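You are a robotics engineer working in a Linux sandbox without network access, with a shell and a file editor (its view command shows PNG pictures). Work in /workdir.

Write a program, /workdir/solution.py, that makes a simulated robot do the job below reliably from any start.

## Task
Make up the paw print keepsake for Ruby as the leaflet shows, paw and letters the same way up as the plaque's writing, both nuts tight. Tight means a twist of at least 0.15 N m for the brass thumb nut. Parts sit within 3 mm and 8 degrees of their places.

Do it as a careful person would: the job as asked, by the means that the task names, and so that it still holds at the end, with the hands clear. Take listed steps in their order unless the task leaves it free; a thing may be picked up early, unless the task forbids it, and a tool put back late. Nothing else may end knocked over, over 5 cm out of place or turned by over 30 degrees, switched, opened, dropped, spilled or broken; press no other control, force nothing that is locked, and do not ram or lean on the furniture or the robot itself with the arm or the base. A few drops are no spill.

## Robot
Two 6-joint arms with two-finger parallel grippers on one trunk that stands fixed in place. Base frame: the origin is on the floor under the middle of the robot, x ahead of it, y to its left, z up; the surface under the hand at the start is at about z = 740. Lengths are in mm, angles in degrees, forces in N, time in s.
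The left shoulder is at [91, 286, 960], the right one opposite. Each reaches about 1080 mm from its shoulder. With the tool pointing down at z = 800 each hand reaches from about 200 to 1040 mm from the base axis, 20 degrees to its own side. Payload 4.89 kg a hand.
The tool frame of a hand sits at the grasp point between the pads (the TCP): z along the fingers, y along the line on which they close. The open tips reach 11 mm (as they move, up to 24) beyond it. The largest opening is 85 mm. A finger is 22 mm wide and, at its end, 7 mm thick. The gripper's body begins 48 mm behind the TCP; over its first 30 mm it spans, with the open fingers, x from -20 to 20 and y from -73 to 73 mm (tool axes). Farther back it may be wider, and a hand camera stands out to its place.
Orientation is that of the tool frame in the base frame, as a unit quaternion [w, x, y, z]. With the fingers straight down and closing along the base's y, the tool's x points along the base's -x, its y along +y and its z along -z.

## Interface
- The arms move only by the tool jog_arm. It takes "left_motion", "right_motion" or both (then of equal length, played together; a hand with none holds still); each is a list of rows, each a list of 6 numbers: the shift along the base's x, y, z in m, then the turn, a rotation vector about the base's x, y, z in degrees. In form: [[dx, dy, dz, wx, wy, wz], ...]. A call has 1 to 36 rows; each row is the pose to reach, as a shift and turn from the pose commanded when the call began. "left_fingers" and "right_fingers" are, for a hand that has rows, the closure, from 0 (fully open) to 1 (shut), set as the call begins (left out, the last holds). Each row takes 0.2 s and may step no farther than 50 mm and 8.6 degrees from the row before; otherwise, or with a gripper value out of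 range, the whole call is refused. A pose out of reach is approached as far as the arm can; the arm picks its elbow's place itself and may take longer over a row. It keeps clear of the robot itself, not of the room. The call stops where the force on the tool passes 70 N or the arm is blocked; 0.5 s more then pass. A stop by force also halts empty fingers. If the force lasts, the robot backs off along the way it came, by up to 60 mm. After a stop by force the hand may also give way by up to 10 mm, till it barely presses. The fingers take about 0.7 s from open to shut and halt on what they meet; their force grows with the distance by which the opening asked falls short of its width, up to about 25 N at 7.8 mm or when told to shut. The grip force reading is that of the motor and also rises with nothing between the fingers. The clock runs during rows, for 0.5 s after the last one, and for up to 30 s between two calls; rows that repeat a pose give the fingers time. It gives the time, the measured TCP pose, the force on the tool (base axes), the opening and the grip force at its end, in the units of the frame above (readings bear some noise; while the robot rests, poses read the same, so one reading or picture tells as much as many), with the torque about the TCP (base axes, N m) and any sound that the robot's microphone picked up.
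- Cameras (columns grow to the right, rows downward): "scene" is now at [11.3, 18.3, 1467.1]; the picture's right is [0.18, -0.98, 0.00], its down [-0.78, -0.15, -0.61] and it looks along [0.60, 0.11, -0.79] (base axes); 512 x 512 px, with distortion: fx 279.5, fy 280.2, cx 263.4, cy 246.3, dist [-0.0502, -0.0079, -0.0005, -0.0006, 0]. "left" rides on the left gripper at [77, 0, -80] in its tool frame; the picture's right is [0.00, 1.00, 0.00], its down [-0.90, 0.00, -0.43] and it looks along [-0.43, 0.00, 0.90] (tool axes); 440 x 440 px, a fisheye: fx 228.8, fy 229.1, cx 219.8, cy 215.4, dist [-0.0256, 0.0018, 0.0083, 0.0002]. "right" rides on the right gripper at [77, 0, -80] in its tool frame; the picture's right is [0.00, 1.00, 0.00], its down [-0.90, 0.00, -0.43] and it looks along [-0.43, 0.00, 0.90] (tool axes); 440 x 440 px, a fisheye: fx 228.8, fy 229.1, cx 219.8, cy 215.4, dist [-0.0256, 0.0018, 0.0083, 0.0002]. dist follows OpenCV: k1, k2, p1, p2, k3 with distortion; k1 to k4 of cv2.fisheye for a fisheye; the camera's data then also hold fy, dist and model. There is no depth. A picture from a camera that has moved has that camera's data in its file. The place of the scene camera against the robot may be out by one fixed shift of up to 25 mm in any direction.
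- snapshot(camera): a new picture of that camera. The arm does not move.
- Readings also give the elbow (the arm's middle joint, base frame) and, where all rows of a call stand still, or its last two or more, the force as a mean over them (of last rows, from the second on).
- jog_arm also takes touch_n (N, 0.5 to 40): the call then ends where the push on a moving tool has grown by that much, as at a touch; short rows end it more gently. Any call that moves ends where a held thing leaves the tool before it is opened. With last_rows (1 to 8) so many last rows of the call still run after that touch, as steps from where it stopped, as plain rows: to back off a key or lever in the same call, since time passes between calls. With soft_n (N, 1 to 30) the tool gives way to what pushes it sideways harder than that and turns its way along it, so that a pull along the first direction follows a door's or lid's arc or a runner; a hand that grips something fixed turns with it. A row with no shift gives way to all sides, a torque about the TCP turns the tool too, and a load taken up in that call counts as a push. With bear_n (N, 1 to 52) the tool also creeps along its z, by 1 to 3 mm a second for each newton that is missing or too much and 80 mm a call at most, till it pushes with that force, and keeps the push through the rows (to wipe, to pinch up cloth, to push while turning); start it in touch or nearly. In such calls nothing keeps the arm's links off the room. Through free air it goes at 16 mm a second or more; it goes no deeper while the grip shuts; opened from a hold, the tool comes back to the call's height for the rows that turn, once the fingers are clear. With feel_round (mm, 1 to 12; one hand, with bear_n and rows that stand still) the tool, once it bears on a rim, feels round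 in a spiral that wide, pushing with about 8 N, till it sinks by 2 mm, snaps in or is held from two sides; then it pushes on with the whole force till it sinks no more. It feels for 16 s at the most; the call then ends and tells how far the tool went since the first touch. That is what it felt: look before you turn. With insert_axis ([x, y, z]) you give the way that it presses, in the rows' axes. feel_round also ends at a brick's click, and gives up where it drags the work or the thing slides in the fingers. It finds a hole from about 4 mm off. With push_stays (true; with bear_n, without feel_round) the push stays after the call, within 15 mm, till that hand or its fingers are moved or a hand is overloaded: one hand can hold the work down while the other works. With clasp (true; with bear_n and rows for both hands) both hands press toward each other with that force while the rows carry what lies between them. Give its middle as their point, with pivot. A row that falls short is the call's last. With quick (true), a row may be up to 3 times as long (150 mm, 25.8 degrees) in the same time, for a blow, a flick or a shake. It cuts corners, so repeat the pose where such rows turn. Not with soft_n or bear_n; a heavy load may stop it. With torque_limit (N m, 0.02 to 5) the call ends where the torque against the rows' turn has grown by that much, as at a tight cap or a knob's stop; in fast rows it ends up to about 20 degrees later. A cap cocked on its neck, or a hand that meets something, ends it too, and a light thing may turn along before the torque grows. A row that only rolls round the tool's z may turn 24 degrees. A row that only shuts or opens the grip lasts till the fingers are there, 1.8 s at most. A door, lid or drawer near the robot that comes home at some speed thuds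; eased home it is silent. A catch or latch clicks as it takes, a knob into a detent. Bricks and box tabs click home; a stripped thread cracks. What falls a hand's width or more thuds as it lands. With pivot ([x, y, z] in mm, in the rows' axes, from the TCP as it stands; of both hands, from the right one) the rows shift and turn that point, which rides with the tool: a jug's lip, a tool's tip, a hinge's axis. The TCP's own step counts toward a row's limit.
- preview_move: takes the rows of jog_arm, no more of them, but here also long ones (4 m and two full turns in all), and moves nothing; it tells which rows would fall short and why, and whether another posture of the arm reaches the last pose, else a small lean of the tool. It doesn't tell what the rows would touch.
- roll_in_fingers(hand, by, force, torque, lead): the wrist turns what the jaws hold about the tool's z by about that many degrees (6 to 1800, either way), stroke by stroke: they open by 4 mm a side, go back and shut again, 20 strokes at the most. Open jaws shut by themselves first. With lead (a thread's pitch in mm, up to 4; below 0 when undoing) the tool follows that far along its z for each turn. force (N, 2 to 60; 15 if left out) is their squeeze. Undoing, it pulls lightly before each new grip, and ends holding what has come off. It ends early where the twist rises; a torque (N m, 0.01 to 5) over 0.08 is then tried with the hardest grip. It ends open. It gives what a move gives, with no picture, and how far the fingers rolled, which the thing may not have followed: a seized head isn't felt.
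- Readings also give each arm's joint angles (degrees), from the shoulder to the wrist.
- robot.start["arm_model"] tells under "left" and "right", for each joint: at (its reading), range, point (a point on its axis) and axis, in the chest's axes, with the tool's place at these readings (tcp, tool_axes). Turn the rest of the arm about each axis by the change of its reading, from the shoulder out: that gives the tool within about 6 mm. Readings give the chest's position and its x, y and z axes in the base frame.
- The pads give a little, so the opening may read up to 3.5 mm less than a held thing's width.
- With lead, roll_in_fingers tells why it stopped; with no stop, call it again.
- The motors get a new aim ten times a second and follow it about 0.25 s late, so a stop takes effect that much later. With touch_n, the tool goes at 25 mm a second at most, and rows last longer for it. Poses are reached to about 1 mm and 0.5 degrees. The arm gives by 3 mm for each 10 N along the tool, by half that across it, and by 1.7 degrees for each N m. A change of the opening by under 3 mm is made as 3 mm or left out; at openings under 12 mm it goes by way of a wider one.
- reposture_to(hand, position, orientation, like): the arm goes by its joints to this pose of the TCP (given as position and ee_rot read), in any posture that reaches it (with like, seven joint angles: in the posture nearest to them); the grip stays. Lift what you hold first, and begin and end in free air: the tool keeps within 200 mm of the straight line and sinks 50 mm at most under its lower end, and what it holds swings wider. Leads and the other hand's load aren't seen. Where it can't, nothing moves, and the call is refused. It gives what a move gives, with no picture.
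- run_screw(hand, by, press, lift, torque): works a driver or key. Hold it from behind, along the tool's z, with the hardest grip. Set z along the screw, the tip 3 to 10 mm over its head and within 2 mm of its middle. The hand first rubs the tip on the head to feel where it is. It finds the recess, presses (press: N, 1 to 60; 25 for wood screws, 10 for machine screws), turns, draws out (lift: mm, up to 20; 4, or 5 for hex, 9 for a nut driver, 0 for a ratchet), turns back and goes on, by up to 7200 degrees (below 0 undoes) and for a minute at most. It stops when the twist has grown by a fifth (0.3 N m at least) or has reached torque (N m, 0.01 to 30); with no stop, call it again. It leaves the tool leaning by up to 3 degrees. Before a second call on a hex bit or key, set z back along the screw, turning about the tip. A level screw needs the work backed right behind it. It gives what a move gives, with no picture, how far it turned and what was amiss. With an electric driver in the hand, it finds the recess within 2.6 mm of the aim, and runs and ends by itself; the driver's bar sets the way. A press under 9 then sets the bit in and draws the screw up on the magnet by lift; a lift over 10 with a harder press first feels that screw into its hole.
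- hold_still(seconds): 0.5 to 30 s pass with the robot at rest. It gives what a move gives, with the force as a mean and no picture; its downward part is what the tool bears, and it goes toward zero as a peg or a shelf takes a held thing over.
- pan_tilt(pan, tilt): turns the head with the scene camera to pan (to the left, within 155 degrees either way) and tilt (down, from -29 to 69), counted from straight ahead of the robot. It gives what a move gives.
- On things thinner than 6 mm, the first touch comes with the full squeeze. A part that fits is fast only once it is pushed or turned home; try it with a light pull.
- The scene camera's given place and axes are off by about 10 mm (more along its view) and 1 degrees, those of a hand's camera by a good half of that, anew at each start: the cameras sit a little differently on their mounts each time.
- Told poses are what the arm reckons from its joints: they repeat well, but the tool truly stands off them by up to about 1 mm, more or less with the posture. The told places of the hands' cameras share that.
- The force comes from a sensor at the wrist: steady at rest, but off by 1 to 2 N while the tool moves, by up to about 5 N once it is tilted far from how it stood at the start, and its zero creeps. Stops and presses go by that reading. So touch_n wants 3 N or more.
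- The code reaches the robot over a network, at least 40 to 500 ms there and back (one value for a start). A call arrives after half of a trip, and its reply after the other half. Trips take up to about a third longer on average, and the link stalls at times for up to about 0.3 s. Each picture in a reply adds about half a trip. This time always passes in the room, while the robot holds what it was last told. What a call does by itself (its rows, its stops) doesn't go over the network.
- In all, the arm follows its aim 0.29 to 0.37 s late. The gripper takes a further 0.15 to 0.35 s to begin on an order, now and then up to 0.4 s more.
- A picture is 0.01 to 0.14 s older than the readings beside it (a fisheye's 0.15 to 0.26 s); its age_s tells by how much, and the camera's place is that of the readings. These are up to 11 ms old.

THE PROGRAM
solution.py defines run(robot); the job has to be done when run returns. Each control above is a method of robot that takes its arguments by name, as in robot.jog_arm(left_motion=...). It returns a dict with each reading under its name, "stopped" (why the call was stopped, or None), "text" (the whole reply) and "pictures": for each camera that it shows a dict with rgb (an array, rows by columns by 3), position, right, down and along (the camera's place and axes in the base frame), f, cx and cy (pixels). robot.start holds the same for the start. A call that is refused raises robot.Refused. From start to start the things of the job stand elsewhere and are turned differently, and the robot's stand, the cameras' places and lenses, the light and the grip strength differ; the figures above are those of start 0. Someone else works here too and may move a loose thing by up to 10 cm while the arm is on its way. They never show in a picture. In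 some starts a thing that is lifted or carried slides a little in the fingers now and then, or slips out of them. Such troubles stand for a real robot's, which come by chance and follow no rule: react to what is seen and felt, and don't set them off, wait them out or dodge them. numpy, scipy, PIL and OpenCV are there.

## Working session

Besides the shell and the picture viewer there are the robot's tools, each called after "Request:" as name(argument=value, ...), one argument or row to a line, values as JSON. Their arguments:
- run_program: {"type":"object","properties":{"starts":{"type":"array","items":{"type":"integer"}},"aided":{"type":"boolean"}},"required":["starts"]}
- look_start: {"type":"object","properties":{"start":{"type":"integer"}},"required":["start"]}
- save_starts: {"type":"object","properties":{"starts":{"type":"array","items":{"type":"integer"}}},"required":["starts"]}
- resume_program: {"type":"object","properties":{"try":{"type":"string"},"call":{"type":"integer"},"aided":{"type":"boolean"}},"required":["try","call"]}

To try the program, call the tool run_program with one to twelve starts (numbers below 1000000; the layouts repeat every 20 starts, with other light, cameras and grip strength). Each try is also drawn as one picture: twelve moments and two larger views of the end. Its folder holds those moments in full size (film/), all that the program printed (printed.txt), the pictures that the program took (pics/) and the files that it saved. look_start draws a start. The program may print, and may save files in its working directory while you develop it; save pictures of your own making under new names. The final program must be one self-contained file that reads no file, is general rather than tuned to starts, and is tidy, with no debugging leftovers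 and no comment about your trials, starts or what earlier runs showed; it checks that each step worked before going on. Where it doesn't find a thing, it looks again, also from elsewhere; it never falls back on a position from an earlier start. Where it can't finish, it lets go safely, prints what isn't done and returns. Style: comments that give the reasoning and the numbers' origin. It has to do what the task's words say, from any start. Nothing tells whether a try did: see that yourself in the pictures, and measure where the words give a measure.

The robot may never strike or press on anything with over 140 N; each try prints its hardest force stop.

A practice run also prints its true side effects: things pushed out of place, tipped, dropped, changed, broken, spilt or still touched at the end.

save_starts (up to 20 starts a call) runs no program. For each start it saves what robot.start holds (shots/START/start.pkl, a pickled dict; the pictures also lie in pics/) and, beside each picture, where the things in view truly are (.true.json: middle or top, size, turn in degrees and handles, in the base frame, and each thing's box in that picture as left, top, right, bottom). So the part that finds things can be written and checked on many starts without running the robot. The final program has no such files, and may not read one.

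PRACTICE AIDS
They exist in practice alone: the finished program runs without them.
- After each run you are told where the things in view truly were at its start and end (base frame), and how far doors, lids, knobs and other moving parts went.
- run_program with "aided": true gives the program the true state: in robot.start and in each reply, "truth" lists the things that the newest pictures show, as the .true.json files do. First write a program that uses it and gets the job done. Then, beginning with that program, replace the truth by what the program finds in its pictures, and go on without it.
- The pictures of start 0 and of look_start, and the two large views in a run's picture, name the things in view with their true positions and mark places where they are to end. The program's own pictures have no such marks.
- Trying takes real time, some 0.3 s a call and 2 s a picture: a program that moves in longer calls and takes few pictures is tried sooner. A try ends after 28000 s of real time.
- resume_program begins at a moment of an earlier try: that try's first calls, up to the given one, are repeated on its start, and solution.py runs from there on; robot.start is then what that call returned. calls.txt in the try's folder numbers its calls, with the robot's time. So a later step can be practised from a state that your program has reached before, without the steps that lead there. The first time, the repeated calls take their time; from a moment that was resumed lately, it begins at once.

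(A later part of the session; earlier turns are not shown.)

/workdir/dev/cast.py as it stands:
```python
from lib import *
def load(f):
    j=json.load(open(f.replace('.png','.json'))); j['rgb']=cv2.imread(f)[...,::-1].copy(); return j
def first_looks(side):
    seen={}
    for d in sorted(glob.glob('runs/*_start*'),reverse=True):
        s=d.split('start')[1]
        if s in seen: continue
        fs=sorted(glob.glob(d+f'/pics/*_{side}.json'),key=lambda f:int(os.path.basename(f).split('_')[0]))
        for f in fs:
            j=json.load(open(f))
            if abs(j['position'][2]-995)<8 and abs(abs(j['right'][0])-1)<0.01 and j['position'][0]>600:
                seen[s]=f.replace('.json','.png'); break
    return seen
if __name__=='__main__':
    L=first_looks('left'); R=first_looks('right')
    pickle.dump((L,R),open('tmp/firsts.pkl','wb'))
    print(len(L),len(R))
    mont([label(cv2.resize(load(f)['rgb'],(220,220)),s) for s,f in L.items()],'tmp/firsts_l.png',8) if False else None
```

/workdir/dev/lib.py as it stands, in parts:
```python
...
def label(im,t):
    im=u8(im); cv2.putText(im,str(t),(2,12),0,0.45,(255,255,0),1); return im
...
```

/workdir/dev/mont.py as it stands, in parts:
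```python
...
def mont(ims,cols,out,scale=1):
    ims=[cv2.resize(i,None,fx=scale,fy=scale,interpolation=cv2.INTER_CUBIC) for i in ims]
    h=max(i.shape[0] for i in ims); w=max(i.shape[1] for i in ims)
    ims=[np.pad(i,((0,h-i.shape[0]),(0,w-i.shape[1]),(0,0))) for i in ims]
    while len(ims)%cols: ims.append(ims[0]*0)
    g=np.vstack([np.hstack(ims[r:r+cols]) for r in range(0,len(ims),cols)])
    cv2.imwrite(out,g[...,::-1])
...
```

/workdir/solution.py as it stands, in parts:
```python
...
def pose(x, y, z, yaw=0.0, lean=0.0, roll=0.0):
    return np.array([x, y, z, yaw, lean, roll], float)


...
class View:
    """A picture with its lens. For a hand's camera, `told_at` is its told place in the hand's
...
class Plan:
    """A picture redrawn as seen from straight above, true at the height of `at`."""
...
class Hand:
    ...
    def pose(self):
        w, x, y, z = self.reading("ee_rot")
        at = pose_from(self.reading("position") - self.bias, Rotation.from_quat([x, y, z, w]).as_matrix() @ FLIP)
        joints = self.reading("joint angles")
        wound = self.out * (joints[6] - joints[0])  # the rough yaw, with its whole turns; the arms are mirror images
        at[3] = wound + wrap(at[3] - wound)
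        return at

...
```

View /workdir/runs/051_start8148/film.png

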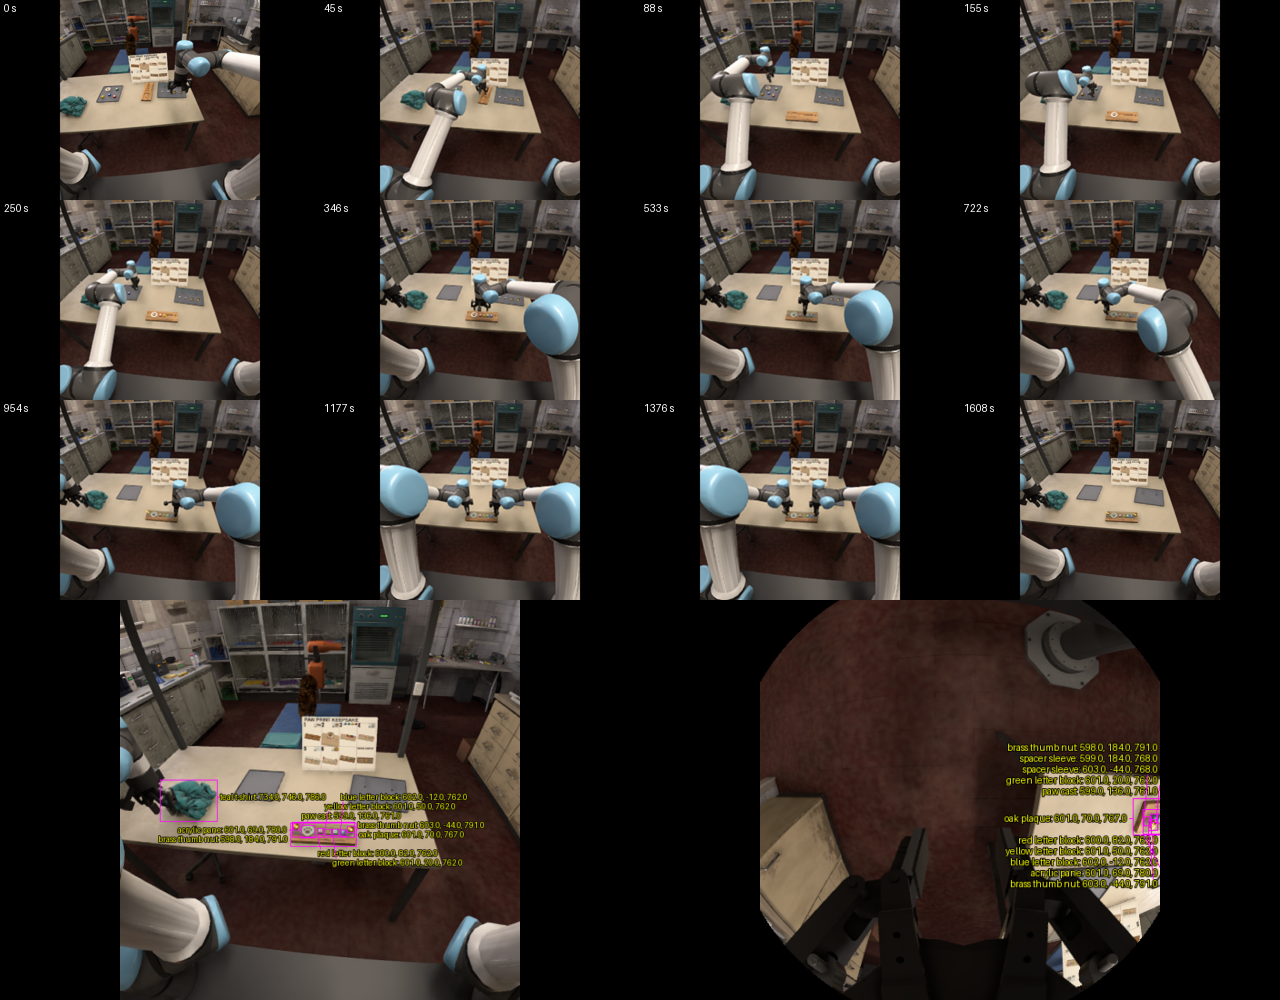

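```bash
cd /workdir; cmp solution.py tmp/final_v2.py && cmp solution.py runs/051_start8148/solution.py && echo same; ls runs/051_start8148/film; grep -n -i "left the tool\|thud" runs/051_start*/calls.txt | cut -c1-260 | head; cat > dev/ends.py <<'E'
from cast import *
ends={7295:(557,68,-90),8105:(612,21,-96),8127:(626,78,-92),8148:(601,70,-89),8169:(589,66,-90),8191:(596,67,-96),8213:(543,-26,-81),8236:(568,69,-97),8258:(634,46,-91),8275:(535,71,-94),8282:(557,71,-92),8306:(608,74,-89)}
ims=[]
for s,(x,y,yaw) in ends.items():
    fs=sorted(glob.glob(f'runs/051_start{s}/pics/*_right.png'),key=lambda f:int(os.path.basename(f).split('_')[0]))
    v=View(load(fs[-2]),None,None)
    ims.append(label(Plan(v,pose(x,y,772,yaw),(160,65),0.7).rgb[::-1],s))
mont(ims,3,'tmp/m.png',1)
E
python3 dev/ends.py
```

```text
same
00_0s.png
01_45s.png
02_88s.png
03_155s.png
04_250s.png
05_346s.png
06_533s.png
07_722s.png
08_954s.png
09_1177s.png
10_1376s.png
11_1608s.png
```

View /workdir/tmp/m.png

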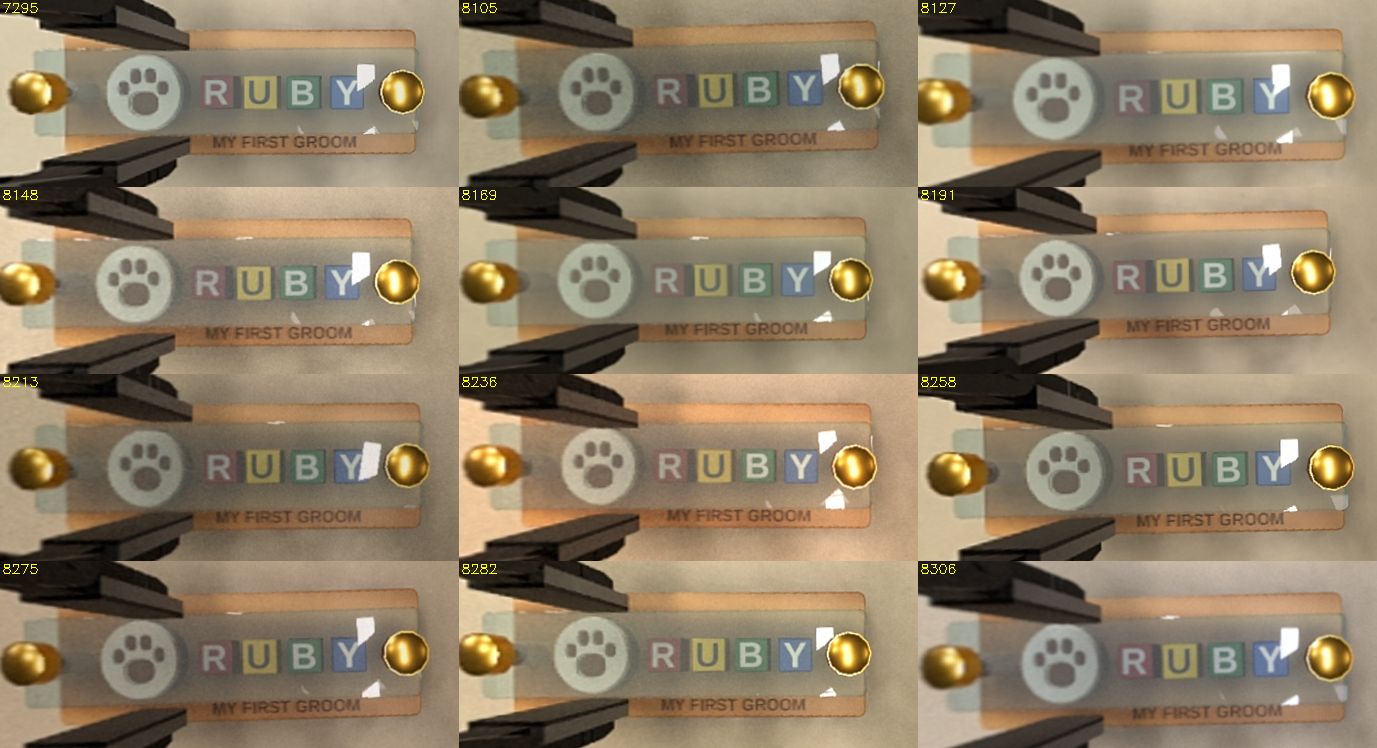

